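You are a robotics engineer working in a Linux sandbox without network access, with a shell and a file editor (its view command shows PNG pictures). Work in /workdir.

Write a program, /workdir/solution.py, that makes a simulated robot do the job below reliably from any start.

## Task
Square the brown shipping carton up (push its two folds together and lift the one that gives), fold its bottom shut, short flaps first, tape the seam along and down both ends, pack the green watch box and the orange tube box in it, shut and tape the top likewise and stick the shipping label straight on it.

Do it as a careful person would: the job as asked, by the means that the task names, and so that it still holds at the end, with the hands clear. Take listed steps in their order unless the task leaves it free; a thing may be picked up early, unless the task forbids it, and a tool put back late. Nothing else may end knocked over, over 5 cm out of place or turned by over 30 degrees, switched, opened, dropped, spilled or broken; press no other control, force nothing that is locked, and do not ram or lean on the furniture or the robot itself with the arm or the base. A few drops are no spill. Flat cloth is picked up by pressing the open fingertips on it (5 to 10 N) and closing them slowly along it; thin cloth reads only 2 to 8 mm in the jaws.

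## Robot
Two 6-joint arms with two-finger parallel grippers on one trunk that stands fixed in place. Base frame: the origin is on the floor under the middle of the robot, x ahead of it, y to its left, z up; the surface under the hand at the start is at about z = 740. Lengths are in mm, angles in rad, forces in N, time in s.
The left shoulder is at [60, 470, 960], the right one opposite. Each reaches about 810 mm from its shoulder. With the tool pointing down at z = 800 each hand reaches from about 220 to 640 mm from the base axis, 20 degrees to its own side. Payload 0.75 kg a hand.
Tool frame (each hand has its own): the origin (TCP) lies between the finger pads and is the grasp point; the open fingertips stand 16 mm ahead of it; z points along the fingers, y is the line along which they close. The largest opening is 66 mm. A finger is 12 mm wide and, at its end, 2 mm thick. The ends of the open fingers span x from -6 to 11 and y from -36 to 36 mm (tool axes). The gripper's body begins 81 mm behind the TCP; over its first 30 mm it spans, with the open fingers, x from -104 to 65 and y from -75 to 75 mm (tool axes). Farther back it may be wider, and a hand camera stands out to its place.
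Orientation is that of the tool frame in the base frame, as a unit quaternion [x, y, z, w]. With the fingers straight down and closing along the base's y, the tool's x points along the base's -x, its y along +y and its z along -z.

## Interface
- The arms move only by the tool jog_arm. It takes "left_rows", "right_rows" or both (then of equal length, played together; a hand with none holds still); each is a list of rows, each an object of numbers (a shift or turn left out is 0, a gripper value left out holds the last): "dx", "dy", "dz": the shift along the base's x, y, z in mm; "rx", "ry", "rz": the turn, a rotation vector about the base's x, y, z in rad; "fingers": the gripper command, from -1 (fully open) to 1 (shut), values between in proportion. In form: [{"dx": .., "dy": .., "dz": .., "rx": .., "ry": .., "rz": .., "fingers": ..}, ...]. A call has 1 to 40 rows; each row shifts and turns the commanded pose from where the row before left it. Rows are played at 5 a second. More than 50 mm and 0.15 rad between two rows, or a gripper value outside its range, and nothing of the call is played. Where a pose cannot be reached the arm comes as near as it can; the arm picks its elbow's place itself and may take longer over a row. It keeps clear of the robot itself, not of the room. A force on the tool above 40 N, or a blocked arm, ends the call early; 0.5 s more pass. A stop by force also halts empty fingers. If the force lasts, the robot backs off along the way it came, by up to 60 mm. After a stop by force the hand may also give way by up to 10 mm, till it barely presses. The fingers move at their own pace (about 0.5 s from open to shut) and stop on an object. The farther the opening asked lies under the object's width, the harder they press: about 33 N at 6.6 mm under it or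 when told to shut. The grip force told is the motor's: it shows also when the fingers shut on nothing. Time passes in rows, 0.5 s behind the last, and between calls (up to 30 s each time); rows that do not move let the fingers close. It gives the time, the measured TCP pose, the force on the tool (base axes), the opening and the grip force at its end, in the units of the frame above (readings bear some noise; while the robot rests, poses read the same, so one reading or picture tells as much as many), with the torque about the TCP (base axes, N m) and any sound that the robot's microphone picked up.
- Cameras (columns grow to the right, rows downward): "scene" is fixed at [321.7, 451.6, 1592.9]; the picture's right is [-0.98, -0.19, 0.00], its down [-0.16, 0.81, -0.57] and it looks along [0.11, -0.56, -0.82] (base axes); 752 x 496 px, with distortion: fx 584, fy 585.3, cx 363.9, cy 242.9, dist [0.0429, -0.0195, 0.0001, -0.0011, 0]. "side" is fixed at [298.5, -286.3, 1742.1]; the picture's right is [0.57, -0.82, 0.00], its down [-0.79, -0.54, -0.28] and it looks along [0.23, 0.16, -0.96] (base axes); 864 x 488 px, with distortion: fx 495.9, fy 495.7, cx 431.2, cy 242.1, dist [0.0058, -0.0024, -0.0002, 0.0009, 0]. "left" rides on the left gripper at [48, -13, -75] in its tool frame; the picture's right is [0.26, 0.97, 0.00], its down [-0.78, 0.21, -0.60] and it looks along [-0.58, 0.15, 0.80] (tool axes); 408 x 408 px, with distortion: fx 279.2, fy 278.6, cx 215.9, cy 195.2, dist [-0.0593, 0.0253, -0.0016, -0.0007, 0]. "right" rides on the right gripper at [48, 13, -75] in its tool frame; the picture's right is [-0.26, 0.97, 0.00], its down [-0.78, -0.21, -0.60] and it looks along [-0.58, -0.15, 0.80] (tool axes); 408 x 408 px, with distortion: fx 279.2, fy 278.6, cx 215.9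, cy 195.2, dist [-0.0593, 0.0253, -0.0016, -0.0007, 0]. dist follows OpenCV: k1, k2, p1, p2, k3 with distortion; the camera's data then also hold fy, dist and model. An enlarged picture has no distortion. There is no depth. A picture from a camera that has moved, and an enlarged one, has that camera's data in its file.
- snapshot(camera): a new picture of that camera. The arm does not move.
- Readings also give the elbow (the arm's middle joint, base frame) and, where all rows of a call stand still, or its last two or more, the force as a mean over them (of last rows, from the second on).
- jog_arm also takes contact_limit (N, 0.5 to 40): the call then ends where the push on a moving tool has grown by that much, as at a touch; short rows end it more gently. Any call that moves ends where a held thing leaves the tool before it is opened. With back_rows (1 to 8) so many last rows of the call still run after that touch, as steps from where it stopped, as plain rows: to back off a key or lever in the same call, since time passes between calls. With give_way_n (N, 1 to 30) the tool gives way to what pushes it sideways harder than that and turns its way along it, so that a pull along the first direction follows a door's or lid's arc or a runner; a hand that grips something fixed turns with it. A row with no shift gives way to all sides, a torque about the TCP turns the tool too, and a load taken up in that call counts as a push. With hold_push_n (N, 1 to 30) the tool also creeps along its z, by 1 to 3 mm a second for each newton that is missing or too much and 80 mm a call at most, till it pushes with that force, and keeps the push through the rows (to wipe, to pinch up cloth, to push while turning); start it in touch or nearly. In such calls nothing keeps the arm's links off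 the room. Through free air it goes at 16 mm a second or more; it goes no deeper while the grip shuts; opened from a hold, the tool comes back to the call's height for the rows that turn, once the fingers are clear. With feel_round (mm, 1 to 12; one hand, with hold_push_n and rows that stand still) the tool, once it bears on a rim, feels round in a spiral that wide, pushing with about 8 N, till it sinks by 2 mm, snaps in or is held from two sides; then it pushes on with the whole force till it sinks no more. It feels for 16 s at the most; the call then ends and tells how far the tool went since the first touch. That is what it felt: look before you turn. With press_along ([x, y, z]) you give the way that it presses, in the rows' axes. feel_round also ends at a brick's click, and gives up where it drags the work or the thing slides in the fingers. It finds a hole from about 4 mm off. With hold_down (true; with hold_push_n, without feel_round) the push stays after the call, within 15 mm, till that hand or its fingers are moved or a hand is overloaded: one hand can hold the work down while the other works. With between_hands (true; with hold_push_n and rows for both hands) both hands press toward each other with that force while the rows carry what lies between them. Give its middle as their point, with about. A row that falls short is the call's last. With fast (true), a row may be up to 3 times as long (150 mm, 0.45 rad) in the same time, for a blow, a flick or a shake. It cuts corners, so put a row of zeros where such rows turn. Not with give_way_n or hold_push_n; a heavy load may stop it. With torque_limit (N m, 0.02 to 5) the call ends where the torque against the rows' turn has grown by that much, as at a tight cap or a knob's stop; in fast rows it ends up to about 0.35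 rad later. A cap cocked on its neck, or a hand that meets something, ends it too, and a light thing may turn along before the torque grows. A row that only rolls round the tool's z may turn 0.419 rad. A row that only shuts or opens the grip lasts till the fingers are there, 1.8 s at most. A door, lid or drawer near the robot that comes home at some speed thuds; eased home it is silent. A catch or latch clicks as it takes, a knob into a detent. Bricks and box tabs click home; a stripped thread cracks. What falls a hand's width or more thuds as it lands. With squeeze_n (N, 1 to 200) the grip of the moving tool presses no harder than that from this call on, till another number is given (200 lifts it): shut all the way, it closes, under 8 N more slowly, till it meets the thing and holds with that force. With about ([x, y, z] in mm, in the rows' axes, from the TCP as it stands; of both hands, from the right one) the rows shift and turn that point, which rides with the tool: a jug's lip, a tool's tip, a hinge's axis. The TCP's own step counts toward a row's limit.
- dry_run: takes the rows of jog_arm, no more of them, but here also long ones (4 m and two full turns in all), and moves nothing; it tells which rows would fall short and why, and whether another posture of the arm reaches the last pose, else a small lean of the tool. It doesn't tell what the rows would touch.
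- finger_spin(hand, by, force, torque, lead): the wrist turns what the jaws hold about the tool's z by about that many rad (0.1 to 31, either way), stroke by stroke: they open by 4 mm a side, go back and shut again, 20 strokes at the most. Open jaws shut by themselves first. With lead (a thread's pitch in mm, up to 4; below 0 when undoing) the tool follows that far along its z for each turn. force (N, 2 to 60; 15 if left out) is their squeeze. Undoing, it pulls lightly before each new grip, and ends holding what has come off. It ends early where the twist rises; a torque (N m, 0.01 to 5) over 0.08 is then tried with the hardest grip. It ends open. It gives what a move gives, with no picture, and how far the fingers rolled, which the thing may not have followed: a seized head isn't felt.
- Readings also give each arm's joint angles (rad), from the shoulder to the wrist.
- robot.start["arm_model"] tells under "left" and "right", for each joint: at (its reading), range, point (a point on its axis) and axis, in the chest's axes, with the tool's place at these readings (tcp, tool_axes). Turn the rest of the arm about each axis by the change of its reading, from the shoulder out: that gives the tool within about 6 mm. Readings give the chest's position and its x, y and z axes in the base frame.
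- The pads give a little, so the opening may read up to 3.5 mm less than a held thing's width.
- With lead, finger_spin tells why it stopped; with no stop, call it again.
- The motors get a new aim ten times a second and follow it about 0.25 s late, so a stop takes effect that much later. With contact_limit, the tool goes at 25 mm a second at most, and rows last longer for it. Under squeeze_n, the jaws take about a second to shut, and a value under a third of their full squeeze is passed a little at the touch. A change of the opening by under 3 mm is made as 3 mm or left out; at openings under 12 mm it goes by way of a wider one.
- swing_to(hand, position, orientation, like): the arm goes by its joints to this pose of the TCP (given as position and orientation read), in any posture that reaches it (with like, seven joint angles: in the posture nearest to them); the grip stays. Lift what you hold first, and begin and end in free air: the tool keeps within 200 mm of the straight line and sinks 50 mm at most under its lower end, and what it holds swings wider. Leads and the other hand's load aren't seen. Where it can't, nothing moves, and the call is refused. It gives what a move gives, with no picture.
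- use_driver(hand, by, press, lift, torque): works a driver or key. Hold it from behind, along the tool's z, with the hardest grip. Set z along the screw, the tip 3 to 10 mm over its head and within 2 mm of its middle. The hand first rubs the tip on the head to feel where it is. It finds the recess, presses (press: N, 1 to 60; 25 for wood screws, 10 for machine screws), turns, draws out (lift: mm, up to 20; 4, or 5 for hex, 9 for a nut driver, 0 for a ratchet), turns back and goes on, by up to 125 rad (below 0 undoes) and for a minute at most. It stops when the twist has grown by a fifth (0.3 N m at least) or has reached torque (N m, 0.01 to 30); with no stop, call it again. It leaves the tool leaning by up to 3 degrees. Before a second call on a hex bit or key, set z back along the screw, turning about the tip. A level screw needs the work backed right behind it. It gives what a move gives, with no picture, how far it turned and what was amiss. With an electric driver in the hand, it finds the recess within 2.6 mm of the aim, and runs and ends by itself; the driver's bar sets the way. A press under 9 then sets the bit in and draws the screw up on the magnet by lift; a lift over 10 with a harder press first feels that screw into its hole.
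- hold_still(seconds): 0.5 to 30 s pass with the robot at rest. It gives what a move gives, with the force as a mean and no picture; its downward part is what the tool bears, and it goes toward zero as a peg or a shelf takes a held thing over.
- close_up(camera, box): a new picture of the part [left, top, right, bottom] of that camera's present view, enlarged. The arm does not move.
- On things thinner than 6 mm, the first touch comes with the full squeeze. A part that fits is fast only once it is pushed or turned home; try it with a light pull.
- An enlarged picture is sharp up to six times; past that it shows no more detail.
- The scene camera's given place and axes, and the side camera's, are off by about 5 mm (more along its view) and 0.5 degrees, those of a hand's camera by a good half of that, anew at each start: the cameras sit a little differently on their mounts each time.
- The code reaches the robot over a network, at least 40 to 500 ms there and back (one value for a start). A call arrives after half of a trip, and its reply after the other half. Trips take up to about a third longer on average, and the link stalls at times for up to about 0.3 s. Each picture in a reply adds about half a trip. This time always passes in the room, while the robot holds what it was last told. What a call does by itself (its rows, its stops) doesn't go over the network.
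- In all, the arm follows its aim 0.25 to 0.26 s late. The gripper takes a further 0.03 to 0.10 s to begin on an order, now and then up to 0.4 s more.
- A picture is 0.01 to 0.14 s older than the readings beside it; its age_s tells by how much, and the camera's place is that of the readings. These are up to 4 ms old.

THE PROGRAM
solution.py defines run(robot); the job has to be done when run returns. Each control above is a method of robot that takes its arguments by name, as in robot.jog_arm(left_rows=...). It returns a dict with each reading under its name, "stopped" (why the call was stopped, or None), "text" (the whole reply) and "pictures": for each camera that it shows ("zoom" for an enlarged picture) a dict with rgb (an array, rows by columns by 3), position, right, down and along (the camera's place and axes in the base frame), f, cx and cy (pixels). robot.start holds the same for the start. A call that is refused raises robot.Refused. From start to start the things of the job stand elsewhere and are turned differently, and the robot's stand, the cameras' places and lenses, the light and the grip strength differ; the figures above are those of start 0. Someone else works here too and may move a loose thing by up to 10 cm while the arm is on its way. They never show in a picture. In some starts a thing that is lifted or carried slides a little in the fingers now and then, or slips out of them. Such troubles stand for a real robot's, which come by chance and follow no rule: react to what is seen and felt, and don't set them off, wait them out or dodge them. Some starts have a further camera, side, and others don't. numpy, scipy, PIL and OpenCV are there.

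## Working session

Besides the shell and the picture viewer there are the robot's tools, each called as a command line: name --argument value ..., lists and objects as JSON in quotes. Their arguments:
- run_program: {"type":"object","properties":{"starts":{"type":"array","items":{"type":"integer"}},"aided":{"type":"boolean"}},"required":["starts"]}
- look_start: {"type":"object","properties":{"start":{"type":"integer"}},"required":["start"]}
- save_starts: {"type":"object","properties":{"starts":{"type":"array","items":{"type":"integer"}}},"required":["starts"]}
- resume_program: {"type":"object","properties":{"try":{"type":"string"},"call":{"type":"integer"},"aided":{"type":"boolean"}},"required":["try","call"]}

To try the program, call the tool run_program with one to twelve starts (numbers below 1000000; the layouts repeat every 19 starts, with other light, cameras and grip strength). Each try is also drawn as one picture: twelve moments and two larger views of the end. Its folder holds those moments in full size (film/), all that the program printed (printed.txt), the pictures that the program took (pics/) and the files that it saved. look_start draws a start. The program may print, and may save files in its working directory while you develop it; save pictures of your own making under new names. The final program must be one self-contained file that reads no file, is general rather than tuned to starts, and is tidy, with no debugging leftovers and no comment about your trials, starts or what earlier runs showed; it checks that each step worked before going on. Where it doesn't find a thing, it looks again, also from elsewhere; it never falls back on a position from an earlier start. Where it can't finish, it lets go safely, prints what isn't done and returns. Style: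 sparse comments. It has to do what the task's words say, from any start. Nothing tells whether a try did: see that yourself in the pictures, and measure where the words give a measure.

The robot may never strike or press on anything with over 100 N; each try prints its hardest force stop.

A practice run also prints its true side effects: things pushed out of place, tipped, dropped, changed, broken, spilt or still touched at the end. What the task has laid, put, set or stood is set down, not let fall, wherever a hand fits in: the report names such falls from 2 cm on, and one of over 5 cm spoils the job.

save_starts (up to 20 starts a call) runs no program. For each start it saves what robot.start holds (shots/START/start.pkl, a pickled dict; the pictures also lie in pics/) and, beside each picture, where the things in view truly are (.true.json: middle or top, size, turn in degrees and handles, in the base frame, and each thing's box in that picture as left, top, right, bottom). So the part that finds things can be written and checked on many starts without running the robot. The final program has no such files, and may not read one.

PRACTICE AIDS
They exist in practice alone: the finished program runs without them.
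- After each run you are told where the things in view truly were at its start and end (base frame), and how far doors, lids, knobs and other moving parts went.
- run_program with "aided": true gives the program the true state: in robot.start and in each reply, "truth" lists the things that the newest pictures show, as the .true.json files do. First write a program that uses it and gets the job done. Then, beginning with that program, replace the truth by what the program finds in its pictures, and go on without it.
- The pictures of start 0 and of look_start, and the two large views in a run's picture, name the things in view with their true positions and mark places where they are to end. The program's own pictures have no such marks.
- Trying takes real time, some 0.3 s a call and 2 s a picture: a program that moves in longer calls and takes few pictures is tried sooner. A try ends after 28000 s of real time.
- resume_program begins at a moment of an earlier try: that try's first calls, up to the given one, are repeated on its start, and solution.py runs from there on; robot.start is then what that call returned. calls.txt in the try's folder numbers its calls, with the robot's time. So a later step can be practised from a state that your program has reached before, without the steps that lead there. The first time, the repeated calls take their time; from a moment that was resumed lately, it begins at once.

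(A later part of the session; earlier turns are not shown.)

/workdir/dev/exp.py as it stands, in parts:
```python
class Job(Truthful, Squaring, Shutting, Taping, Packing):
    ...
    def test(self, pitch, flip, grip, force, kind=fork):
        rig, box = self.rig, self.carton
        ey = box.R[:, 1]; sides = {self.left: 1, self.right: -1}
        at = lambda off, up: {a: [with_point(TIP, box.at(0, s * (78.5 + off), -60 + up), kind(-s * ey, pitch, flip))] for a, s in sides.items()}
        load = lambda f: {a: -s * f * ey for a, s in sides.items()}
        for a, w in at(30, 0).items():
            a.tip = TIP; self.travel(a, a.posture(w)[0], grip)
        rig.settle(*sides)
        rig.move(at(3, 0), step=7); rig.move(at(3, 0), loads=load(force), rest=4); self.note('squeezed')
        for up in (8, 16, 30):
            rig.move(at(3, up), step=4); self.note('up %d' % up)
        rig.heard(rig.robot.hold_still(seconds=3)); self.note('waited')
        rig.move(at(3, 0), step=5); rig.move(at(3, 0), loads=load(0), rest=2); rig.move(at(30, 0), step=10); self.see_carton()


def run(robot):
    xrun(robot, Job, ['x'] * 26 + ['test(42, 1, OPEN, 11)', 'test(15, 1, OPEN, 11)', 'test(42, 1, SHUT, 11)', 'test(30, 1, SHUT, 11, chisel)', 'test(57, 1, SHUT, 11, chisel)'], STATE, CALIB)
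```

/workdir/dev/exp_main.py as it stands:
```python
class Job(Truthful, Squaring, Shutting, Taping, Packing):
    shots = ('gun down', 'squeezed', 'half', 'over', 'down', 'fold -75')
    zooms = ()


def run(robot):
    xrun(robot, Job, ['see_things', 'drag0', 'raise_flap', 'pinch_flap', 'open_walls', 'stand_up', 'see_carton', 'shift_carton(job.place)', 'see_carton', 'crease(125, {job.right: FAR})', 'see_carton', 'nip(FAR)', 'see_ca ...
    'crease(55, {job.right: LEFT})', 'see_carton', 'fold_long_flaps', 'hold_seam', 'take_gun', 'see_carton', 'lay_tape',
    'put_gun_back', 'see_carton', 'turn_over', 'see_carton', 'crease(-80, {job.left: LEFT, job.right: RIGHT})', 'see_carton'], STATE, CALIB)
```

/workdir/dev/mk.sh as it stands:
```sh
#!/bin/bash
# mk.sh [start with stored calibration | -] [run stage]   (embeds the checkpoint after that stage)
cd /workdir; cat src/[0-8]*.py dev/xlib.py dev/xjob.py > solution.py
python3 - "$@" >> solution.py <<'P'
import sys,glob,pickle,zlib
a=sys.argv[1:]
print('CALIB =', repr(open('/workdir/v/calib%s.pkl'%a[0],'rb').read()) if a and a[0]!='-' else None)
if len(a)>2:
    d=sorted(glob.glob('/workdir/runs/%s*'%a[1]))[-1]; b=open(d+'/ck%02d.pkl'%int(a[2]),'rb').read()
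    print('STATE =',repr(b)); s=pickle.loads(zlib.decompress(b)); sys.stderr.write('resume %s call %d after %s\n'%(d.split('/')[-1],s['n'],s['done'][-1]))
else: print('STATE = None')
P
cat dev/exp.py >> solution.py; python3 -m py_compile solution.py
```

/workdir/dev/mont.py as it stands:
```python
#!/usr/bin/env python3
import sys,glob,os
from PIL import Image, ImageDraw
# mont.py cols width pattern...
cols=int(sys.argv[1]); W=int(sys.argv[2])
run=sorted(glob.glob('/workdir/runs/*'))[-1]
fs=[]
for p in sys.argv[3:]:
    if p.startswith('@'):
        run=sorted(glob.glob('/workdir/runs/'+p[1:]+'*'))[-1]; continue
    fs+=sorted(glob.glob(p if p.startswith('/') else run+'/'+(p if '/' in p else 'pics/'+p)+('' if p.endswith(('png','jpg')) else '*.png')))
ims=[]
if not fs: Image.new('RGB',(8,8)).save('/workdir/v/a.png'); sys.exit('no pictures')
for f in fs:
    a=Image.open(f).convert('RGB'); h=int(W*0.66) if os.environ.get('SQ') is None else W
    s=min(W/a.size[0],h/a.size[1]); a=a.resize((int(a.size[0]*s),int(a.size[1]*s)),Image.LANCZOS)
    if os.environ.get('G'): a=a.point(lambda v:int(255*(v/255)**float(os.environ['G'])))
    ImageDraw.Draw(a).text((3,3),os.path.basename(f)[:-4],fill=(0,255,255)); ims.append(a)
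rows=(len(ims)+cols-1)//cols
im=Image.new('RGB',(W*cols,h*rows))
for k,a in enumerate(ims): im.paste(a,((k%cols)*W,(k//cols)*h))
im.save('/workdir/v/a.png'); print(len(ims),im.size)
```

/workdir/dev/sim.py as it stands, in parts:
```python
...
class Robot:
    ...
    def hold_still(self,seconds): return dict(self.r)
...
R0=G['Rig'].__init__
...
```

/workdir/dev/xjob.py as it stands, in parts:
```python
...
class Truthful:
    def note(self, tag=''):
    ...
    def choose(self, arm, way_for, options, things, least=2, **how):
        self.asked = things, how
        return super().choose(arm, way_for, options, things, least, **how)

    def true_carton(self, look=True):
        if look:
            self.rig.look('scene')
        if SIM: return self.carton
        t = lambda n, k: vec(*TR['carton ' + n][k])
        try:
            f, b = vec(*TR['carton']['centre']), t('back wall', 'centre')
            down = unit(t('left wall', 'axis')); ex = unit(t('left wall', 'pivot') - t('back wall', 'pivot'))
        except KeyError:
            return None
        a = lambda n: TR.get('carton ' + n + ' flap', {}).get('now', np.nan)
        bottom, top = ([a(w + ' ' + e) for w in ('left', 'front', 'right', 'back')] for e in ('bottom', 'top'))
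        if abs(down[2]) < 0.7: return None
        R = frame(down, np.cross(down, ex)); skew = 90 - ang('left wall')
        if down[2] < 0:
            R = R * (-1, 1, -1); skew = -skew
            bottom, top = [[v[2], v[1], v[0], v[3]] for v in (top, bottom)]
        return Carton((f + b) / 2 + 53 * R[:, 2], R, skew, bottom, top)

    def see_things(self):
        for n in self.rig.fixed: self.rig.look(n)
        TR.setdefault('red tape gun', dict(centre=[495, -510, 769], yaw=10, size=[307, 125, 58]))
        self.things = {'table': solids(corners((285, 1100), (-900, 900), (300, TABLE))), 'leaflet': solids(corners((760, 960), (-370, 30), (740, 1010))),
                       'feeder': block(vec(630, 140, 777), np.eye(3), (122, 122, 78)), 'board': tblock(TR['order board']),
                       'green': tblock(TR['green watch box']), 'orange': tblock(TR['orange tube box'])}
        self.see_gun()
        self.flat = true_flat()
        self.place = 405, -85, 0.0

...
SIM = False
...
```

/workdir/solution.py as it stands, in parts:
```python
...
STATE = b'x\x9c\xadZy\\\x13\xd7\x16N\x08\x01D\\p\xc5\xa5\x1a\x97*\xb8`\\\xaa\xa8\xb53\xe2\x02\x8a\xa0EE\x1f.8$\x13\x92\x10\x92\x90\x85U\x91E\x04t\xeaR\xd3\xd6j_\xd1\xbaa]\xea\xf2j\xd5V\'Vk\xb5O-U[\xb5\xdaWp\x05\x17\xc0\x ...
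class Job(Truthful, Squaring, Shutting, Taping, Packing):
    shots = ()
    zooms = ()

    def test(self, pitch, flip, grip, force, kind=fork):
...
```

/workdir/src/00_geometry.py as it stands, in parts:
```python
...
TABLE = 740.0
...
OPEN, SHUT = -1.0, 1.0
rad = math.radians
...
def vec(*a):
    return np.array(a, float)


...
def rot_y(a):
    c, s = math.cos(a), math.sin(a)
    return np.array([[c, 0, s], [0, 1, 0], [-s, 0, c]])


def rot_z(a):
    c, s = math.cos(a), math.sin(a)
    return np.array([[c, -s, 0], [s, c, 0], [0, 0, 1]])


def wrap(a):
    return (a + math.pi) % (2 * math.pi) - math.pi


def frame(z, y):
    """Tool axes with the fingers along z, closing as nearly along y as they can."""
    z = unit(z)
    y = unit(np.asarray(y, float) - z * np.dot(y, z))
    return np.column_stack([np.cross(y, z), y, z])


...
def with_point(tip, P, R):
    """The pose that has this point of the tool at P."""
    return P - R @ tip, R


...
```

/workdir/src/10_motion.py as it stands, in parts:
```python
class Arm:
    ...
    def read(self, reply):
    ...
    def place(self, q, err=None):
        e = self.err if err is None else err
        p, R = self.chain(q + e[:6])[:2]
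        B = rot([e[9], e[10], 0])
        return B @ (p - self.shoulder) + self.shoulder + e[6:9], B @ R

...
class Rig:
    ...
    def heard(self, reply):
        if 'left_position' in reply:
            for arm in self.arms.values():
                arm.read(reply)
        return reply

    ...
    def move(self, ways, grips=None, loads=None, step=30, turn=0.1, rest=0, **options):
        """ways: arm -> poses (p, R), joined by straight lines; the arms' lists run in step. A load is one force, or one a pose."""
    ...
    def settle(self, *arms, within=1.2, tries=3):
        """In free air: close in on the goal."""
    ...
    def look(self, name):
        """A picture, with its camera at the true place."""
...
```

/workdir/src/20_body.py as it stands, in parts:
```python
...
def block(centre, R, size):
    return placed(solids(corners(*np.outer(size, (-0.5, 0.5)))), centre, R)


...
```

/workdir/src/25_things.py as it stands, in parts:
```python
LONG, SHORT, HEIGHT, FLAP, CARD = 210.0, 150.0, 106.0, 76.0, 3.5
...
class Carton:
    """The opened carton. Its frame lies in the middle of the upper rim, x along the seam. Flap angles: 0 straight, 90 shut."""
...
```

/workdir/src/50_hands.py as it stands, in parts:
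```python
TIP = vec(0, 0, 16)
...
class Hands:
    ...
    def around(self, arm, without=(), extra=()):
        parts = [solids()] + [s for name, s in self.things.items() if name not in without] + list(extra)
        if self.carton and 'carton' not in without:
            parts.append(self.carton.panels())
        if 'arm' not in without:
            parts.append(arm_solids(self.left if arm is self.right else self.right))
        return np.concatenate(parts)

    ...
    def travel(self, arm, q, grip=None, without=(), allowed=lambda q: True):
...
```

```bash
cd /workdir && dev/lg | cut -c1-200 | tail -60
```

```text
== 26 test(42, 1, OPEN, 11) t=333 calls 208
squeezed   t=346 L [  3  82 -59] [-3 15  0] R [  1 -80 -61] [ -5 -12   0] op 65.9 [404 -83 922] yaw -4 tilt 0 skew -1 [91 90 92 90] [0 1 0 0]
up 8       t=347 L [  3  82 -56] [ 3  9 -2] R [ -1 -80 -56] [ -1 -10  -3] op 65.9 [404 -83 922] yaw -4 tilt 0 skew -1 [91 90 92 90] [0 1 0 0]
up 16      t=348 L [  2  82 -48] [ 2  8 -3] R [ -1 -80 -47] [-1 -9 -3] op 65.9 [404 -83 922] yaw -4 tilt 0 skew -1 [91 90 92 90] [0 1 0 0]
up 30      t=350 L [  1  82 -36] [ 1 10 -3] R [  0 -80 -32] [-1 -9 -4] op 65.9 [404 -83 922] yaw -4 tilt 0 skew -1 [91 90 92 90] [0 1 0 0]
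waited     t=354 L [  1  82 -34] [ 1 11 -2] R [  0 -80 -31] [ -1 -11  -3] op 65.9 [404 -83 922] yaw -4 tilt 0 skew -1 [91 90 92 90] [0 1 0 0]
seen       t=358 L [  3 110 -62] [ 5 -4 -3] R [   1 -106  -61] [ 3  2 -3] op 65.9 [404 -83 922] yaw -4 tilt 0 skew -1 [91 90 92 90] [0 1 0 0]
== 27 test(15, 1, OPEN, 11) t=358 calls 223
squeezed   t=368 L [ -2  81 -56] [-1 10  1] R [ -1 -79 -61] [-2 -9  1] op 65.9 [404 -84 922] yaw -4 tilt 0 skew -1 [91 90 92 90] [0 1 0 0]
up 8       t=369 L [ -1  81 -56] [ 5  7 -3] R [ -1 -79 -61] [ 2 -8 -5] op 65.9 [404 -82 926] yaw -3 tilt 2 skew -1 [91 90 92 90] [0 0 0 0]
up 16      t=370 L [ -1  81 -56] [ 4  5 -4] R [ -1 -79 -62] [ 2 -7 -4] op 65.9 [402 -82 934] yaw -3 tilt 2 skew -1 [90 90 92 90] [0 0 0 0]
up 30      t=372 L [ -2  82 -56] [ 4  6 -4] R [ -1 -79 -61] [ 2 -8 -3] op 65.9 [403 -81 948] yaw -4 tilt 3 skew -1 [90 90 92 90] [0 0 0 0]
waited     t=376 L [ -1  82 -56] [ 3  7 -4] R [ -1 -79 -61] [ 2 -8 -2] op 65.9 [402 -81 948] yaw -3 tilt 3 skew -1 [90 90 92 90] [0 0 0 0]
seen       t=380 L [  2 112 -64] [ 3 -2 -3] R [  -2 -105  -63] [ 3  0 -4] op 65.9 [404 -85 922] yaw -4 tilt 0 skew -1 [90 90 92 90] [0 1 0 0]
== 28 test(42, 1, SHUT, 11) t=380 calls 237
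squeezed   t=390 L [  0  82 -58] [-3 13  0] R [  0 -80 -60] [ -2 -12   0] op 0.0 [404 -84 922] yaw -3 tilt 0 skew -1 [90 90 92 90] [0 1 0 0]
up 8       t=391 L [ -1  82 -55] [ 0 11 -3] R [ -3 -80 -55] [  0 -10  -3] op 0.0 [404 -86 922] yaw -4 tilt 0 skew -1 [90 90 92 90] [0 1 0 0]
up 16      t=392 L [ -1  82 -49] [ 2  9 -4] R [ -1 -81 -48] [ -1 -10  -3] op 0.0 [404 -85 922] yaw -3 tilt 0 skew -1 [90 90 92 90] [0 1 0 0]
up 30      t=394 L [ -2  82 -36] [ 0  9 -4] R [ -3 -80 -35] [ -1 -10  -3] op 0.0 [404 -86 922] yaw -3 tilt 0 skew -1 [90 90 92 90] [0 1 0 0]
waited     t=397 L [ -1  82 -34] [ 2 12 -2] R [ -2 -81 -34] [  0 -12  -2] op 0.0 [404 -85 922] yaw -3 tilt 0 skew -1 [90 90 92 90] [0 1 0 0]
seen       t=402 L [  1 109 -63] [ 4 -3 -2] R [   1 -106  -63] [ 4  2 -3] op 0.0 [404 -86 922] yaw -3 tilt 0 skew -1 [90 90 92 90] [0 1 0 0]
== 29 test(30, 1, SHUT, 11, chisel) t=402 calls 251
squeezed   t=419 L [  0  81 -58] [-2 13  1] R [ -1 -79 -57] [ -2 -10   2] op 0.0 [404 -85 922] yaw -3 tilt 0 skew -1 [90 90 92 90] [0 1 0 0]
up 8       t=420 L [  0  81 -56] [ 1  8 -3] R [ -1 -79 -53] [-1 -9 -2] op 0.0 [404 -86 922] yaw -4 tilt 0 skew -1 [90 90 92 90] [0 1 0 0]
up 16      t=421 L [  1  81 -46] [ 3  8 -4] R [ -1 -79 -43] [ 0 -9 -2] op 0.0 [404 -86 922] yaw -4 tilt 0 skew -1 [90 90 92 90] [0 1 0 0]
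up 30      t=423 L [  0  81 -35] [ 1  8 -3] R [ -3 -79 -30] [ 0 -9 -3] op 0.0 [404 -86 922] yaw -4 tilt 0 skew -1 [90 90 92 90] [0 1 0 0]
waited     t=426 L [  0  81 -33] [ 1 10 -2] R [ -2 -79 -28] [-1 -8 -3] op 0.0 [404 -86 922] yaw -4 tilt 0 skew -1 [90 90 92 90] [0 1 0 0]
seen       t=431 L [  1 107 -64] [ 3 -3 -2] R [   1 -106  -60] [ 4  1 -3] op 0.0 [404 -86 922] yaw -4 tilt 0 skew -1 [90 90 92 90] [0 1 0 0]
== 30 test(57, 1, SHUT, 11, chisel) t=431 calls 265
squeezed   t=451 L [  1  82 -58] [ 0 12  0] R [  2 -79 -58] [ -3 -11   1] op 0.0 [404 -87 922] yaw -4 tilt 0 skew -1 [90 90 92 90] [0 1 0 0]
up 8       t=452 L [  1  82 -58] [ 0  8 -2] R [  2 -79 -57] [ 0 -9 -3] op 0.0 [403 -85 925] yaw -4 tilt 2 skew -1 [90 90 92 90] [0 1 0 0]
up 16      t=453 L [  1  81 -58] [ 2  9 -5] R [  2 -79 -58] [ -2 -10  -3] op 0.0 [403 -84 932] yaw -4 tilt 3 skew -1 [90 90 92 90] [0 1 0 0]
up 30      t=454 L [  0  81 -58] [ 0  9 -4] R [  2 -79 -58] [-1 -9 -3] op 0.0 [403 -84 946] yaw -4 tilt 2 skew -1 [90 90 92 90] [0 1 0 0]
waited     t=458 L [  1  81 -59] [ 1 10 -3] R [  2 -79 -58] [  0 -11  -2] op 0.0 [403 -85 948] yaw -4 tilt 2 skew -1 [90 90 92 90] [0 1 0 0]
seen       t=462 L [  1 108 -63] [ 6 -4  0] R [   2 -106  -60] [ 4  3 -1] op 0.0 [405 -88 922] yaw -4 tilt 0 skew -1 [90 90 92 90] [0 1 0 0]
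```

```bash
cd /workdir && python3 - <<'P'
s=open('dev/exp.py').read()
s=s.replace("for up in (8, 16, 30):","for up in (25,):").replace("rig.heard(rig.robot.hold_still(seconds=3)); self.note('waited')\n        ","")
a=s.index("['test(42"); b=s.index(", STATE")
s=s[:a]+"['test(22, 1, OPEN, 11)', 'test(28, 1, OPEN, 11)', 'test(35, 1, OPEN, 11)', 'test(42, 1, OPEN, 5)', 'test(42, 1, OPEN, 18)', 'test(50, 1, OPEN, 11)', 'test(60, 1, OPEN, 11)', 'test(22, -1, OPEN, 11)', 'test(30, -1, OPEN, 11)', 'test(15, 1, SHUT, 11, chisel)', 'test(45, 1, SHUT, 11, chisel)']"+s[b:]
open('dev/exp.py','w').write(s)
P
dev/mk.sh - 046 25 && python3 dev/sim.py | cut -c1-200 | tail -2
```

```text
up 25      t=165 L [  0  82 -35] [ 0  0 -1] R [  0 -82 -35] [0 0 0] op 2.2 [404 -82 922] yaw -4 tilt 0 skew -1 [91 90 92 90] [0 2 0 2]
seen       t=169 L [  0 109 -60] [ 0  0 -1] R [   0 -108  -60] [0 0 0] op 2.2 [404 -82 922] yaw -4 tilt 0 skew -1 [91 90 92 90] [0 2 0 2]resume 046_start0 call 208 after see_carton
```

resume_program --try "046_start0" --call 208 --aided true

```text
start 0: the program ran to its end; ended at 533 s after 131 calls; force stops 0; side effects: none; picture: runs/048_start0/film.png
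truly, at the start (base frame, mm): brown shipping carton middle [430.0, -148.0, 742.0], turned -90.0 degrees; green watch box middle [455.0, 100.0, 770.0], turned -77.0 degrees; brown shipping carton inside top [383.0, -148.0, 818.0], turned -90.0 degrees; orange tube box middle [483.0, 223.0, 768.0], turned 162.0 degrees; shipping label middle [604.0, 140.0, 815.0], turned -90.0 degrees; brown shipping carton left bottom flap middle [343.0, -118.0, 748.0], turned to 0.0 degrees (shut 90.0, open 0.0); brown shipping carton front bottom flap middle [339.0, -148.0, 742.0], turned to 0.0 degrees (shut 90.0, open 0.0); brown shipping carton left wall middle [430.0, -118.0, 748.0], turned to 2.0 degrees (shut 90.0, open 0.0); brown shipping carton back bottom flap middle [340.0, -298.0, 751.0], turned to 0.0 degrees (shut 90.0, open 0.0); order board middle [420.0, 170.0, 744.0], turned -90.0 degrees; brown shipping carton back wall middle [431.0, -298.0, 751.0], turned to 178.0 degrees (shut 90.0, open 0.0); brown shipping carton left top flap middle [517.0, -117.0, 748.0], turned to 0.0 degrees (shut 90.0, open 0.0); brown shipping carton front top flap middle [522.0, -147.0, 742.0], turned to 0.0 degrees (shut 90.0, open 0.0); brown shipping carton back top flap middle [523.0, -297.0, 751.0], turned to 0.0 degrees (shut 90.0, open 0.0)
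truly, at the end (base frame, mm): brown shipping carton middle [399.0, -16.0, 869.0], turned 179.0 degrees; green watch box middle [455.0, 100.0, 770.0], turned -77.0 degrees; brown shipping carton inside top [398.0, -92.0, 916.0], turned 179.0 degrees; orange tube box middle [483.0, 223.0, 768.0], turned 162.0 degrees; shipping label middle [604.0, 140.0, 815.0], turned -90.0 degrees; brown shipping carton back wall middle [400.0, -169.0, 869.0], turned to 88.8 degrees (shut 90.0, open 0.0); brown shipping carton front bottom flap middle [398.0, -54.0, 922.0], turned to 90.2 degrees (shut 90.0, open 0.0); brown shipping carton back bottom flap middle [401.0, -131.0, 922.0], turned to 90.1 degrees (shut 90.0, open 0.0); brown shipping carton front top flap middle [399.0, -16.0, 778.0], turned to 0.6 degrees (shut 90.0, open 0.0); brown shipping carton back top flap middle [400.0, -169.0, 778.0], turned to 0.5 degrees (shut 90.0, open 0.0); brown shipping carton right bottom flap middle [331.0, -91.0, 917.0], turned to 91.5 degrees (shut 90.0, open 0.0); brown shipping carton left bottom flap middle [468.0, -94.0, 918.0], turned to 90.0 degrees (shut 90.0, open 0.0); brown shipping carton right wall middle [293.0, -91.0, 869.0], turned to 91.2 degrees (shut 90.0, open 0.0); brown shipping carton left wall middle [506.0, -94.0, 869.0], turned to 91.2 degrees (shut 90.0, open 0.0); brown shipping carton right top flap middle [293.0, -91.0, 782.0], turned to 0.0 degrees (shut 90.0, open 0.0); brown shipping carton left top flap middle [506.0, -94.0, 782.0], turned to -0.0 degrees (shut 90.0, open 0.0)
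truly, parts that move: brown shipping carton left bottom flap turns from 90 (shut) to 0 (open) degrees: 0 at the start, 0 to 90.9 on the way, 90 at the end; brown shipping carton front bottom flap turns from 90 (shut) to 0 (open) degrees: 0 at the start, 0 to 90.4 on the way, 90.2 at the end; brown shipping carton left wall turns from 90 (shut) to 0 (open) degrees: 2 at the start, 2 to 91.2 on the way, 91.2 at the end; brown shipping carton back bottom flap turns from 90 (shut) to 0 (open) degrees: 0 at the start, 0 to 90.2 on the way, 90.1 at the end; brown shipping carton back wall turns from 90 (shut) to 0 (open) degrees: 178 at the start, 88.8 to 178 on the way, 88.8 at the end; brown shipping carton left top flap turns from 90 (shut) to 0 (open) degrees: 0 at the start, 0 to 0 on the way, -0 at the end; brown shipping carton front top flap turns from 90 (shut) to 0 (open) degrees: 0 at the start, 0 to 2 on the way, 0.6 at the end; brown shipping carton back top flap turns from 90 (shut) to 0 (open) degrees: 0 at the start, 0 to 0.5 on the way, 0.5 at the end
```

```bash
cd /workdir && dev/lg | grep -v ^seen | cut -c1-130 | tail -60
```

```text
== 26 test(22, 1, OPEN, 11) t=333 calls 208
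squeezed   t=347 L [  4  82 -57] [-3 14  0] R [  1 -79 -61] [ -3 -11   1] op 65.9 [404 -83 922] yaw -4 tilt 0 skew -1 [91 90 92 90
up 25      t=349 L [  2  81 -38] [ 2  7 -3] R [  2 -79 -35] [ 2 -7 -3] op 65.9 [404 -83 922] yaw -4 tilt 0 skew -1 [91 90 92 90] [
== 27 test(28, 1, OPEN, 11) t=353 calls 220
squeezed   t=361 L [  0  82 -61] [-3 13  1] R [  1 -80 -59] [ -2 -10   0] op 65.9 [402 -84 922] yaw -3 tilt 0 skew -1 [91 90 92 90
up 25      t=363 L [ -1  82 -42] [ 1 10 -2] R [  2 -80 -34] [ 1 -9 -2] op 65.9 [402 -84 922] yaw -3 tilt 0 skew -1 [91 90 92 90] [
== 28 test(35, 1, OPEN, 11) t=368 calls 232
squeezed   t=375 L [  2  82 -59] [-4 14  2] R [ -1 -80 -59] [ -3 -11   1] op 65.9 [402 -84 922] yaw -3 tilt 0 skew -1 [90 90 92 90
up 25      t=377 L [ -1  82 -38] [ 0  9 -3] R [ -4 -80 -36] [ 0 -8 -3] op 65.9 [402 -85 922] yaw -3 tilt 0 skew -1 [90 90 92 90] [
== 29 test(42, 1, OPEN, 5) t=381 calls 243
squeezed   t=390 L [  0  82 -59] [-1  7  1] R [  2 -81 -59] [-1 -5  1] op 65.9 [402 -86 922] yaw -3 tilt 0 skew -1 [90 90 92 90] [
up 25      t=392 L [ -3  82 -40] [-1  4 -2] R [ -1 -81 -34] [ 0 -4 -3] op 65.9 [402 -87 922] yaw -3 tilt 0 skew -1 [90 90 92 90] [
== 30 test(42, 1, OPEN, 18) t=397 calls 255
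squeezed   t=405 L [  2  82 -58] [ 2 16  1] R [ -2 -80 -61] [ -3 -18   0] op 65.9 [402 -86 922] yaw -2 tilt 0 skew -1 [90 90 92 90
up 25      t=407 L [ -3  82 -40] [ 0 15 -3] R [ -3 -80 -36] [  0 -14  -3] op 65.9 [402 -86 922] yaw -2 tilt 0 skew -1 [90 90 92 90
== 31 test(50, 1, OPEN, 11) t=411 calls 267
squeezed   t=421 L [ -1  83 -61] [-3 13  1] R [ -3 -80 -62] [ -4 -10   1] op 65.9 [402 -89 922] yaw -2 tilt 0 skew -1 [90 90 92 90
up 25      t=423 L [ -2  82 -43] [ 0 10 -2] R [ -2 -81 -39] [  1 -11  -2] op 65.9 [402 -88 922] yaw -2 tilt 0 skew -1 [90 90 92 90
== 32 test(60, 1, OPEN, 11) t=428 calls 279
squeezed   t=438 L [  4  83 -62] [ 0 12  0] R [  3 -81 -60] [ -3 -13   0] op 65.9 [402 -90 922] yaw -2 tilt 0 skew -1 [90 90 92 90
up 25      t=440 L [  4  83 -46] [ 0 12 -4] R [  0 -81 -39] [  0 -11  -3] op 65.9 [402 -90 922] yaw -2 tilt 0 skew -1 [90 90 92 90
== 33 test(22, -1, OPEN, 11) t=444 calls 291
squeezed   t=462 L [  3  84 -60] [-3 13  1] R [  1 -82 -59] [ -3 -11   0] op 65.9 [402 -90 922] yaw -1 tilt 0 skew -1 [90 90 92 90
up 25      t=464 L [  2  84 -39] [ 2  9 -3] R [  1 -82 -36] [  1 -10  -3] op 65.9 [401 -90 922] yaw -1 tilt 0 skew -1 [90 90 92 90
== 34 test(30, -1, OPEN, 11) t=468 calls 302
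squeezed   t=477 L [  0  85 -59] [-3 15  1] R [  0 -83 -59] [ -3 -14   1] op 65.9 [401 -90 922] yaw -1 tilt 0 skew -1 [90 90 92 90
up 25      t=479 L [  0  85 -40] [ 0 12 -3] R [ -2 -83 -35] [ -1 -11  -3] op 65.9 [402 -90 922] yaw -1 tilt 0 skew -1 [90 90 92 90
== 35 test(15, 1, SHUT, 11, chisel) t=483 calls 313
squeezed   t=497 L [ -1  81 -57] [-3 10  2] R [ -2 -79 -60] [-3 -9  1] op 0.0 [402 -90 922] yaw -1 tilt 0 skew -1 [90 90 92 90] [0
up 25      t=499 L [ -1  81 -56] [ 3  6 -4] R [ -1 -79 -60] [ 3 -8 -4] op 0.0 [400 -88 943] yaw -1 tilt 2 skew -1 [90 90 92 90] [0
== 36 test(45, 1, SHUT, 11, chisel) t=503 calls 325
squeezed   t=526 L [  0  81 -60] [-2 13  1] R [  0 -79 -61] [ -2 -11   1] op 0.0 [402 -92 922] yaw -1 tilt 0 skew -1 [90 90 92 90]
up 25      t=528 L [ -1  81 -60] [ 0  8 -4] R [  0 -79 -60] [ 0 -8 -2] op 0.0 [398 -89 942] yaw -1 tilt 3 skew -1 [90 90 92 90] [0
```

```bash
cd /workdir
cat > src/75_pack.py <<'P'


class Packing(Hands):
    def quarter_roll(self, middle, R0, first, sense):
        """Both hands press their open fingertips on the long walls and roll the carton onto its next face."""
        rig, left, right = self.rig, self.left, self.right
        half = vec(LONG / 2 + CARD, SHORT / 2 + CARD, (HEIGHT + FLAP + CARD) / 2)
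        goal, turn = vec(*self.place[:2], 0), wrap(self.place[2] - math.atan2(R0[1, 0], R0[0, 0]))
        steps = [(0, 0, 32), (0, 0, 1)] + [(t, 18, 1) for t in np.linspace(0, 1, 7)] + [(1, 0, 1), (1, 0, 32)]

        def roll(side):
            way = []
            for t, up, off in steps:
                angle = (t + (not first)) * math.pi / 2
                R = rot_z(t * turn) @ R0 @ rot_y(sense * angle)
                centre = (middle + t * (goal - middle)) * (1, 1, 0) + (TABLE + abs(R[2]) @ half + up) * Z
                a = rad(8) * math.cos(angle)
                hand = frame(R @ vec(0, -side * math.cos(a), -math.sin(a)), R[:, 0] * (side if first else -side))
                way.append(with_point(TIP, centre + R @ vec(-35 * sense, side * (half[1] + off), 45 if first else -24), hand))
            return way

        ways = {left: roll(1), right: roll(-1)}
        for arm, way in ways.items():
            arm.tip = TIP
            self.travel(arm, self.choose(arm, lambda: way, [()], self.around(arm, ('carton', 'bulk', 'arm')), opening=66)[2], OPEN)
        rig.settle(left, right)

        def part(i, j, squeeze, **options):
            rig.move({arm: way[i:j] for arm, way in ways.items()}, loads={left: -squeeze * R0[:, 1], right: squeeze * R0[:, 1]}, **options)

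        part(1, 2, 0, step=8)
        part(1, 2, 10, rest=3)
        self.note('squeezed')
        part(2, -2, 10, step=12)
        self.note('over')
        part(-2, -1, 10, step=5, rest=2)
        self.note('down')
        part(-2, -1, 0, rest=3)
        part(-1, None, 0, step=10)
        self.things['bulk'] = block(goal + (TABLE + 108) * Z, rot_z(self.place[2]), (186, 157, 217))

    def turn_over(self):
        box, (x, y, yaw) = self.carton, self.place
        self.quarter_roll(box.p, box.R, True, 1)
        self.carton = None
        self.quarter_roll(vec(x, y, 0), rot_z(yaw), False, 1)
        del self.things['bulk']
        self.carton = Carton(vec(x, y, TABLE + CARD + HEIGHT), rot_z(yaw), 0, (0, 0, 0, 0), (90, 90, 90, 90))
        self.note('turned')
P
cp dev/exp_main.py dev/exp.py; sed -i "s/shots = (.*/shots = ('over', 'down', 'fold -75')/" dev/exp.py
python3 - <<'P'
s=open('/workdir/dev/xjob.py').read()
s=s.replace("""        if look:
            self.rig.look('scene')
        if SIM: return self.carton""","""        if look:
            self.rig.look('scene')
        if SIM: return self.carton""").replace("self.place = 405, -85, 0.0","self.place = 405, -85, 0.0")
open('/workdir/dev/xjob.py','w').write(s)
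s=open('/workdir/dev/exp.py').read()
s=s.replace("'turn_over',","'__setattr__(\"place\", (395, -55, 0.0)) or job.turn_over()',")
open('/workdir/dev/exp.py','w').write(s)
P
dev/mk.sh - 046 25 && python3 dev/sim.py | cut -c1-200 | head -30
```

```text
== 26 __setattr__("place", (395, -55, 0.0)) or job.turn_over() t=0 calls 208
  choose left <lambda> room 17.5 () [ 0.58  0.68  1.86  1.97  1.19 -2.61]
  choose right <lambda> room 20.0 () [ 0.24  0.51  2.31  1.79  1.33 -2.9 ]
squeezed   t=11 L [-35  80 -44] [ 0  0 -1] R [-35 -79 -44] [0 0 0] op 66.0 [404 -82 922] yaw -4 tilt 0 skew -1 [91 90 92 90] [0 2 0 2]
over       t=16 L [ 27 108 -21] [ 0  0 -1] R [ 39 -50 -20] [0 0 0] op 66.0 [404 -82 922] yaw -4 tilt 0 skew -1 [91 90 92 90] [0 2 0 2]
down       t=18 L [ 27 108 -38] [ 0  0 -1] R [ 39 -50 -39] [0 0 0] op 66.0 [404 -82 922] yaw -4 tilt 0 skew -1 [91 90 92 90] [0 2 0 2]
  choose left <lambda> room 14.6 () [ 0.55  0.69  1.99 -1.01 -1.29 -1.2 ]
  choose right <lambda> room 20.0 () [ 0.29  0.63  2.18 -1.34 -1.49 -1.32]
squeezed   t=43 L [371  25 883] [ 0  0 -1] R [ 371 -134  884] [0 0 0] op 66.0 lw=2 rbf=92 rw=91 [[430.0, -148.0, 742.0], -90.0, 0]
over       t=47 L [430  25 875] [ 0  0 -1] R [ 430 -134  875] [0 0 0] op 66.0 lw=2 rbf=92 rw=91 [[430.0, -148.0, 742.0], -90.0, 0]
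down       t=49 L [430  25 857] [ 0  0 -1] R [ 430 -135  857] [0 0 0] op 66.0 lw=2 rbf=92 rw=91 [[430.0, -148.0, 742.0], -90.0, 0]
turned     t=52 L [ 35 111   7] [ 0  0 -1] R [  35 -110    7] [0 0 0] op 66.0 [395 -55 850] yaw 0 tilt 0 skew 0 [0 0 0 0] [90 90 90 90]
== 27 see_carton t=52 calls 232
seen       t=52 L [ 35 111   7] [ 0  0 -1] R [  35 -110    7] [0 0 0] op 66.0 [395 -55 850] yaw 0 tilt 0 skew 0 [0 0 0 0] [90 90 90 90]
== 28 crease(-80, {job.left: LEFT, job.right: RIGHT}) t=52 calls 233
  choose left fold room 20.0 (0, -1, 0) [0.76 0.47 1.43 0.74 0.85 0.36]
  choose right fold room 20.0 (0, 1, 0) [0.59 0.25 1.79 0.82 0.84 0.01]
fold 0     t=67 L [ 0 50 71] [ 0  0 -1] R [  0 -50  71] [0 0 0] op 2.2 [395 -55 850] yaw 0 tilt 0 skew 0 [0 0 0 0] [90 90 90 90]
fold -12   t=68 L [ 0 67 69] [ 0  0 -1] R [  0 -67  69] [0 0 0] op 2.2 [395 -55 850] yaw 0 tilt 0 skew 0 [0 0 0 0] [90 90 90 90]
fold -25   t=70 L [ 0 82 64] [ 0  0 -1] R [  0 -82  64] [0 0 0] op 2.2 [395 -55 850] yaw 0 tilt 0 skew 0 [0 0 0 0] [90 90 90 90]
fold -37   t=71 L [ 0 97 55] [ 0  0 -1] R [  0 -97  55] [0 0 0] op 2.2 [395 -55 850] yaw 0 tilt 0 skew 0 [0 0 0 0] [90 90 90 90]
fold -50   t=73 L [  0 109  44] [ 0  0 -1] R [   0 -109   44] [0 0 0] op 2.2 [395 -55 850] yaw 0 tilt 0 skew 0 [0 0 0 0] [90 90 90 90]
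fold -62   t=74 L [  0 118  30] [ 0  0 -1] R [   0 -118   30] [0 0 0] op 2.2 [395 -55 850] yaw 0 tilt 0 skew 0 [0 0 0 0] [90 90 90 90]
fold -75   t=76 L [  0 124  15] [ 0  0 -1] R [   0 -124   15] [0 0 0] op 2.2 [395 -55 850] yaw 0 tilt 0 skew 0 [0 0 0 0] [90 90 90 90]
creased    t=81 L [  0  97 125] [ 0  0 -1] R [  0 -97 125] [0 0 0] op 2.2 [395 -55 850] yaw 0 tilt 0 skew 0 [  0 -38   0 -38] [90 90 90 90]
== 29 see_carton t=81 calls 251
seen       t=81 L [  0  97 125] [ 0  0 -1] R [  0 -97 125] [0 0 0] op 2.2 [395 -55 850] yaw 0 tilt 0 skew 0 [  0 -38   0 -38] [90 90 90 90]resume 046_start0 call 208 after see_carton
```

resume_program --try "046_start0" --call 208 --aided true

```text
start 0: the program ran to its end; ended at 431 s after 52 calls; force stops 0; side effects: none; picture: runs/049_start0/film.png
truly, at the start (base frame, mm): brown shipping carton middle [430.0, -148.0, 742.0], turned -90.0 degrees; green watch box middle [455.0, 100.0, 770.0], turned -77.0 degrees; brown shipping carton inside top [383.0, -148.0, 818.0], turned -90.0 degrees; orange tube box middle [483.0, 223.0, 768.0], turned 162.0 degrees; shipping label middle [604.0, 140.0, 815.0], turned -90.0 degrees; brown shipping carton left bottom flap middle [343.0, -118.0, 748.0], turned to 0.0 degrees (shut 90.0, open 0.0); brown shipping carton front bottom flap middle [339.0, -148.0, 742.0], turned to 0.0 degrees (shut 90.0, open 0.0); brown shipping carton left wall middle [430.0, -118.0, 748.0], turned to 2.0 degrees (shut 90.0, open 0.0); brown shipping carton back bottom flap middle [340.0, -298.0, 751.0], turned to 0.0 degrees (shut 90.0, open 0.0); order board middle [420.0, 170.0, 744.0], turned -90.0 degrees; brown shipping carton back wall middle [431.0, -298.0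, 751.0], turned to 178.0 degrees (shut 90.0, open 0.0); brown shipping carton left top flap middle [517.0, -117.0, 748.0], turned to 0.0 degrees (shut 90.0, open 0.0); brown shipping carton front top flap middle [522.0, -147.0, 742.0], turned to 0.0 degrees (shut 90.0, open 0.0); brown shipping carton back top flap middle [523.0, -297.0, 751.0], turned to 0.0 degrees (shut 90.0, open 0.0)
truly, at the end (base frame, mm): brown shipping carton middle [379.0, 7.0, 795.0], turned 3.0 degrees; green watch box middle [455.0, 100.0, 770.0], turned -77.0 degrees; brown shipping carton inside top [383.0, -70.0, 748.0], turned 3.0 degrees; orange tube box middle [483.0, 223.0, 768.0], turned 162.0 degrees; shipping label middle [604.0, 140.0, 815.0], turned -90.0 degrees; brown shipping carton back top flap middle [384.0, -167.0, 880.0], turned to -32.0 degrees (shut 90.0, open 0.0); brown shipping carton front top flap middle [378.0, 30.0, 878.0], turned to -37.1 degrees (shut 90.0, open 0.0); brown shipping carton right top flap middle [488.0, -65.0, 882.0], turned to 0.0 degrees (shut 90.0, open 0.0); brown shipping carton left top flap middle [274.0, -75.0, 882.0], turned to 0.0 degrees (shut 90.0, open 0.0); brown shipping carton back wall middle [383.0, -147.0, 795.0], turned to 88.8 degrees (shut 90.0, open 0.0); brown shipping carton right wall middle [488.0, -65.0, 795.0], turned to 91.2 degrees (shut 90.0, open 0.0); brown shipping carton left wall middle [274.0, -75.0, 795.0], turned to 91.2 degrees (shut 90.0, open 0.0); brown shipping carton back bottom flap middle [381.0, -109.0, 742.0], turned to 90.2 degrees (shut 90.0, open 0.0); brown shipping carton front bottom flap middle [381.0, -31.0, 742.0], turned to 90.3 degrees (shut 90.0, open 0.0); brown shipping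 carton right bottom flap middle [450.0, -66.0, 746.0], turned to 90.0 degrees (shut 90.0, open 0.0); brown shipping carton left bottom flap middle [313.0, -74.0, 746.0], turned to 90.0 degrees (shut 90.0, open 0.0)
truly, parts that move: brown shipping carton left bottom flap turns from 90 (shut) to 0 (open) degrees: 0 at the start, 0 to 90.9 on the way, 90 at the end; brown shipping carton front bottom flap turns from 90 (shut) to 0 (open) degrees: 0 at the start, 0 to 90.4 on the way, 90.3 at the end; brown shipping carton left wall turns from 90 (shut) to 0 (open) degrees: 2 at the start, 2 to 91.2 on the way, 91.2 at the end; brown shipping carton back bottom flap turns from 90 (shut) to 0 (open) degrees: 0 at the start, 0 to 90.2 on the way, 90.2 at the end; brown shipping carton back wall turns from 90 (shut) to 0 (open) degrees: 178 at the start, 88.8 to 178 on the way, 88.8 at the end; brown shipping carton left top flap turns from 90 (shut) to 0 (open) degrees: 0 at the start, 0 to 0 on the way, 0 at the end; brown shipping carton front top flap turns from 90 (shut) to 0 (open) degrees: 0 at the start, -75.2 to 4.5 on the way, -37.1 at the end; brown shipping carton back top flap turns from 90 (shut) to 0 (open) degrees: 0 at the start, -65.5 to 3.8 on the way, -32 at the end
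```

```bash
cd /workdir && dev/lg | cut -c1-200 | tail -60; G=0.7 dev/mont.py 4 480 '*_scene'
```

```text
== 26 __setattr__("place", (395, -55, 0.0)) or job.turn_over() t=333 calls 208
  choose left <lambda> room 17.5 () [ 0.58  0.68  1.86  1.97  1.19 -2.61]
  choose right <lambda> room 20.0 () [ 0.24  0.51  2.31  1.79  1.33 -2.9 ]
squeezed   t=346 L [-32  81 -44] [-1 12  2] R [-35 -78 -45] [ -3 -11   3] op 65.9 [404 -82 922] yaw -4 tilt 0 skew -1 [91 90 92 90] [0 1 0 0]
over       t=351 L [439  23 897] [-3 11  2] R [ 441 -138  899] [ -4 -12   0] op 65.9 bbf=90 fbf=90 ftf=1 lbf=91 lw=91 rbf=91 rw=91 [[428.0, 18.0, 865.0], 65.0, 90]
down       t=353 L [442  23 882] [-3 12  4] R [ 443 -137  885] [ -6 -12   6] op 65.1 bbf=90 fbf=90 ftf=1 lbf=91 lw=91 rbf=91 rw=91 [[431.0, 19.0, 851.0], 86.0, 90]
  choose left <lambda> room 14.6 () [ 0.55  0.69  1.99 -1.01 -1.29 -1.2 ]
  choose right <lambda> room 20.0 () [ 0.29  0.63  2.18 -1.34 -1.49 -1.32]
squeezed   t=384 L [374  24 887] [-2 11  3] R [ 374 -135  885] [ -2 -12   5] op 65.1 bbf=90 fbf=90 ftf=1 lbf=90 lw=91 rbf=91 rw=91 [[437.0, 19.0, 851.0], 92.0, 90]
over       t=389 L [41 80  9] [-3 11  3] R [ 36 -78  10] [ -5 -11   0] op 65.9 [388 -55 863] yaw 1 tilt 1 skew 1 [0 4 0 4] [91 90 90 90]
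down       t=391 L [41 80 10] [-4 11  4] R [ 36 -78  10] [ -6 -12   5] op 65.9 [390 -56 848] yaw 1 tilt 0 skew 1 [0 4 0 4] [90 90 90 90]
turned     t=394 L [ 39 111   5] [ 3 -3 -3] R [  36 -109    6] [ 3  1 -4] op 65.9 [392 -56 848] yaw 1 tilt 0 skew 1 [0 2 0 2] [90 90 90 90]
== 27 see_carton t=394 calls 237
seen       t=394 L [ 39 111   5] [ 3 -3 -3] R [  36 -109    6] [ 3  1 -4] op 65.9 [392 -56 848] yaw 1 tilt 0 skew 1 [0 2 0 2] [90 90 90 90]
== 28 crease(-80, {job.left: LEFT, job.right: RIGHT}) t=394 calls 238
  choose left fold room 20.0 (0, -1, 0) [0.77 0.47 1.44 0.74 0.83 0.37]
  choose right fold room 20.0 (0, 1, 0) [ 0.59  0.25  1.8   0.83  0.84 -0.  ]
fold 0     t=416 L [15 63 70] [ 2 -2 18] R [  4 -42  61] [-1  0 12] op 0.0 [382 -69 848] yaw 3 tilt 0 skew 1 [0 1 0 1] [90 90 90 90]
fold -12   t=417 L [15 79 69] [ 3 -5 10] R [  4 -57  60] [5 4 5] op 0.0 [382 -69 848] yaw 3 tilt 0 skew 1 [  0 -12   0 -10] [90 90 90 90]
fold -25   t=419 L [15 95 65] [ 3 -4 12] R [  3 -71  57] [7 5 5] op 0.0 [382 -69 848] yaw 3 tilt 0 skew 1 [  0 -24   0 -21] [90 90 90 90]
fold -37   t=420 L [ 15 109  58] [ 4 -3  7] R [  3 -80  54] [4 5 3] op 0.0 [381 -70 848] yaw 3 tilt 0 skew 1 [  0 -36   0 -29] [90 90 90 90]
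fold -50   t=422 L [ 15 119  50] [ 2 -2  7] R [  4 -90  47] [-2  0  7] op 0.0 [381 -70 848] yaw 3 tilt 0 skew 1 [  0 -45   0 -38] [90 90 90 90]
fold -62   t=423 L [ 16 130  33] [0 1 7] R [   6 -102   32] [0 0 6] op 0.0 [381 -70 848] yaw 3 tilt 0 skew 1 [  0 -61   0 -53] [90 90 90 90]
fold -75   t=425 L [ 16 134  18] [ 2 -2  6] R [   7 -108   18] [0 0 9] op 0.0 [381 -70 848] yaw 3 tilt 0 skew 1 [  0 -75   0 -65] [90 90 90 90]
creased    t=430 L [ 15 110 123] [ 1  0 -2] R [  6 -83 124] [ 0  0 -3] op 0.0 [381 -70 848] yaw 3 tilt 0 skew 1 [  0 -37   0 -32] [90 90 90 90]
== 29 see_carton t=430 calls 259
seen       t=430 L [ 15 110 123] [ 1  0 -2] R [  6 -83 124] [ 0  0 -3] op 0.0 [381 -70 848] yaw 3 tilt 0 skew 1 [  0 -37   0 -32] [90 90 90 90]
8 (1920, 632)
```

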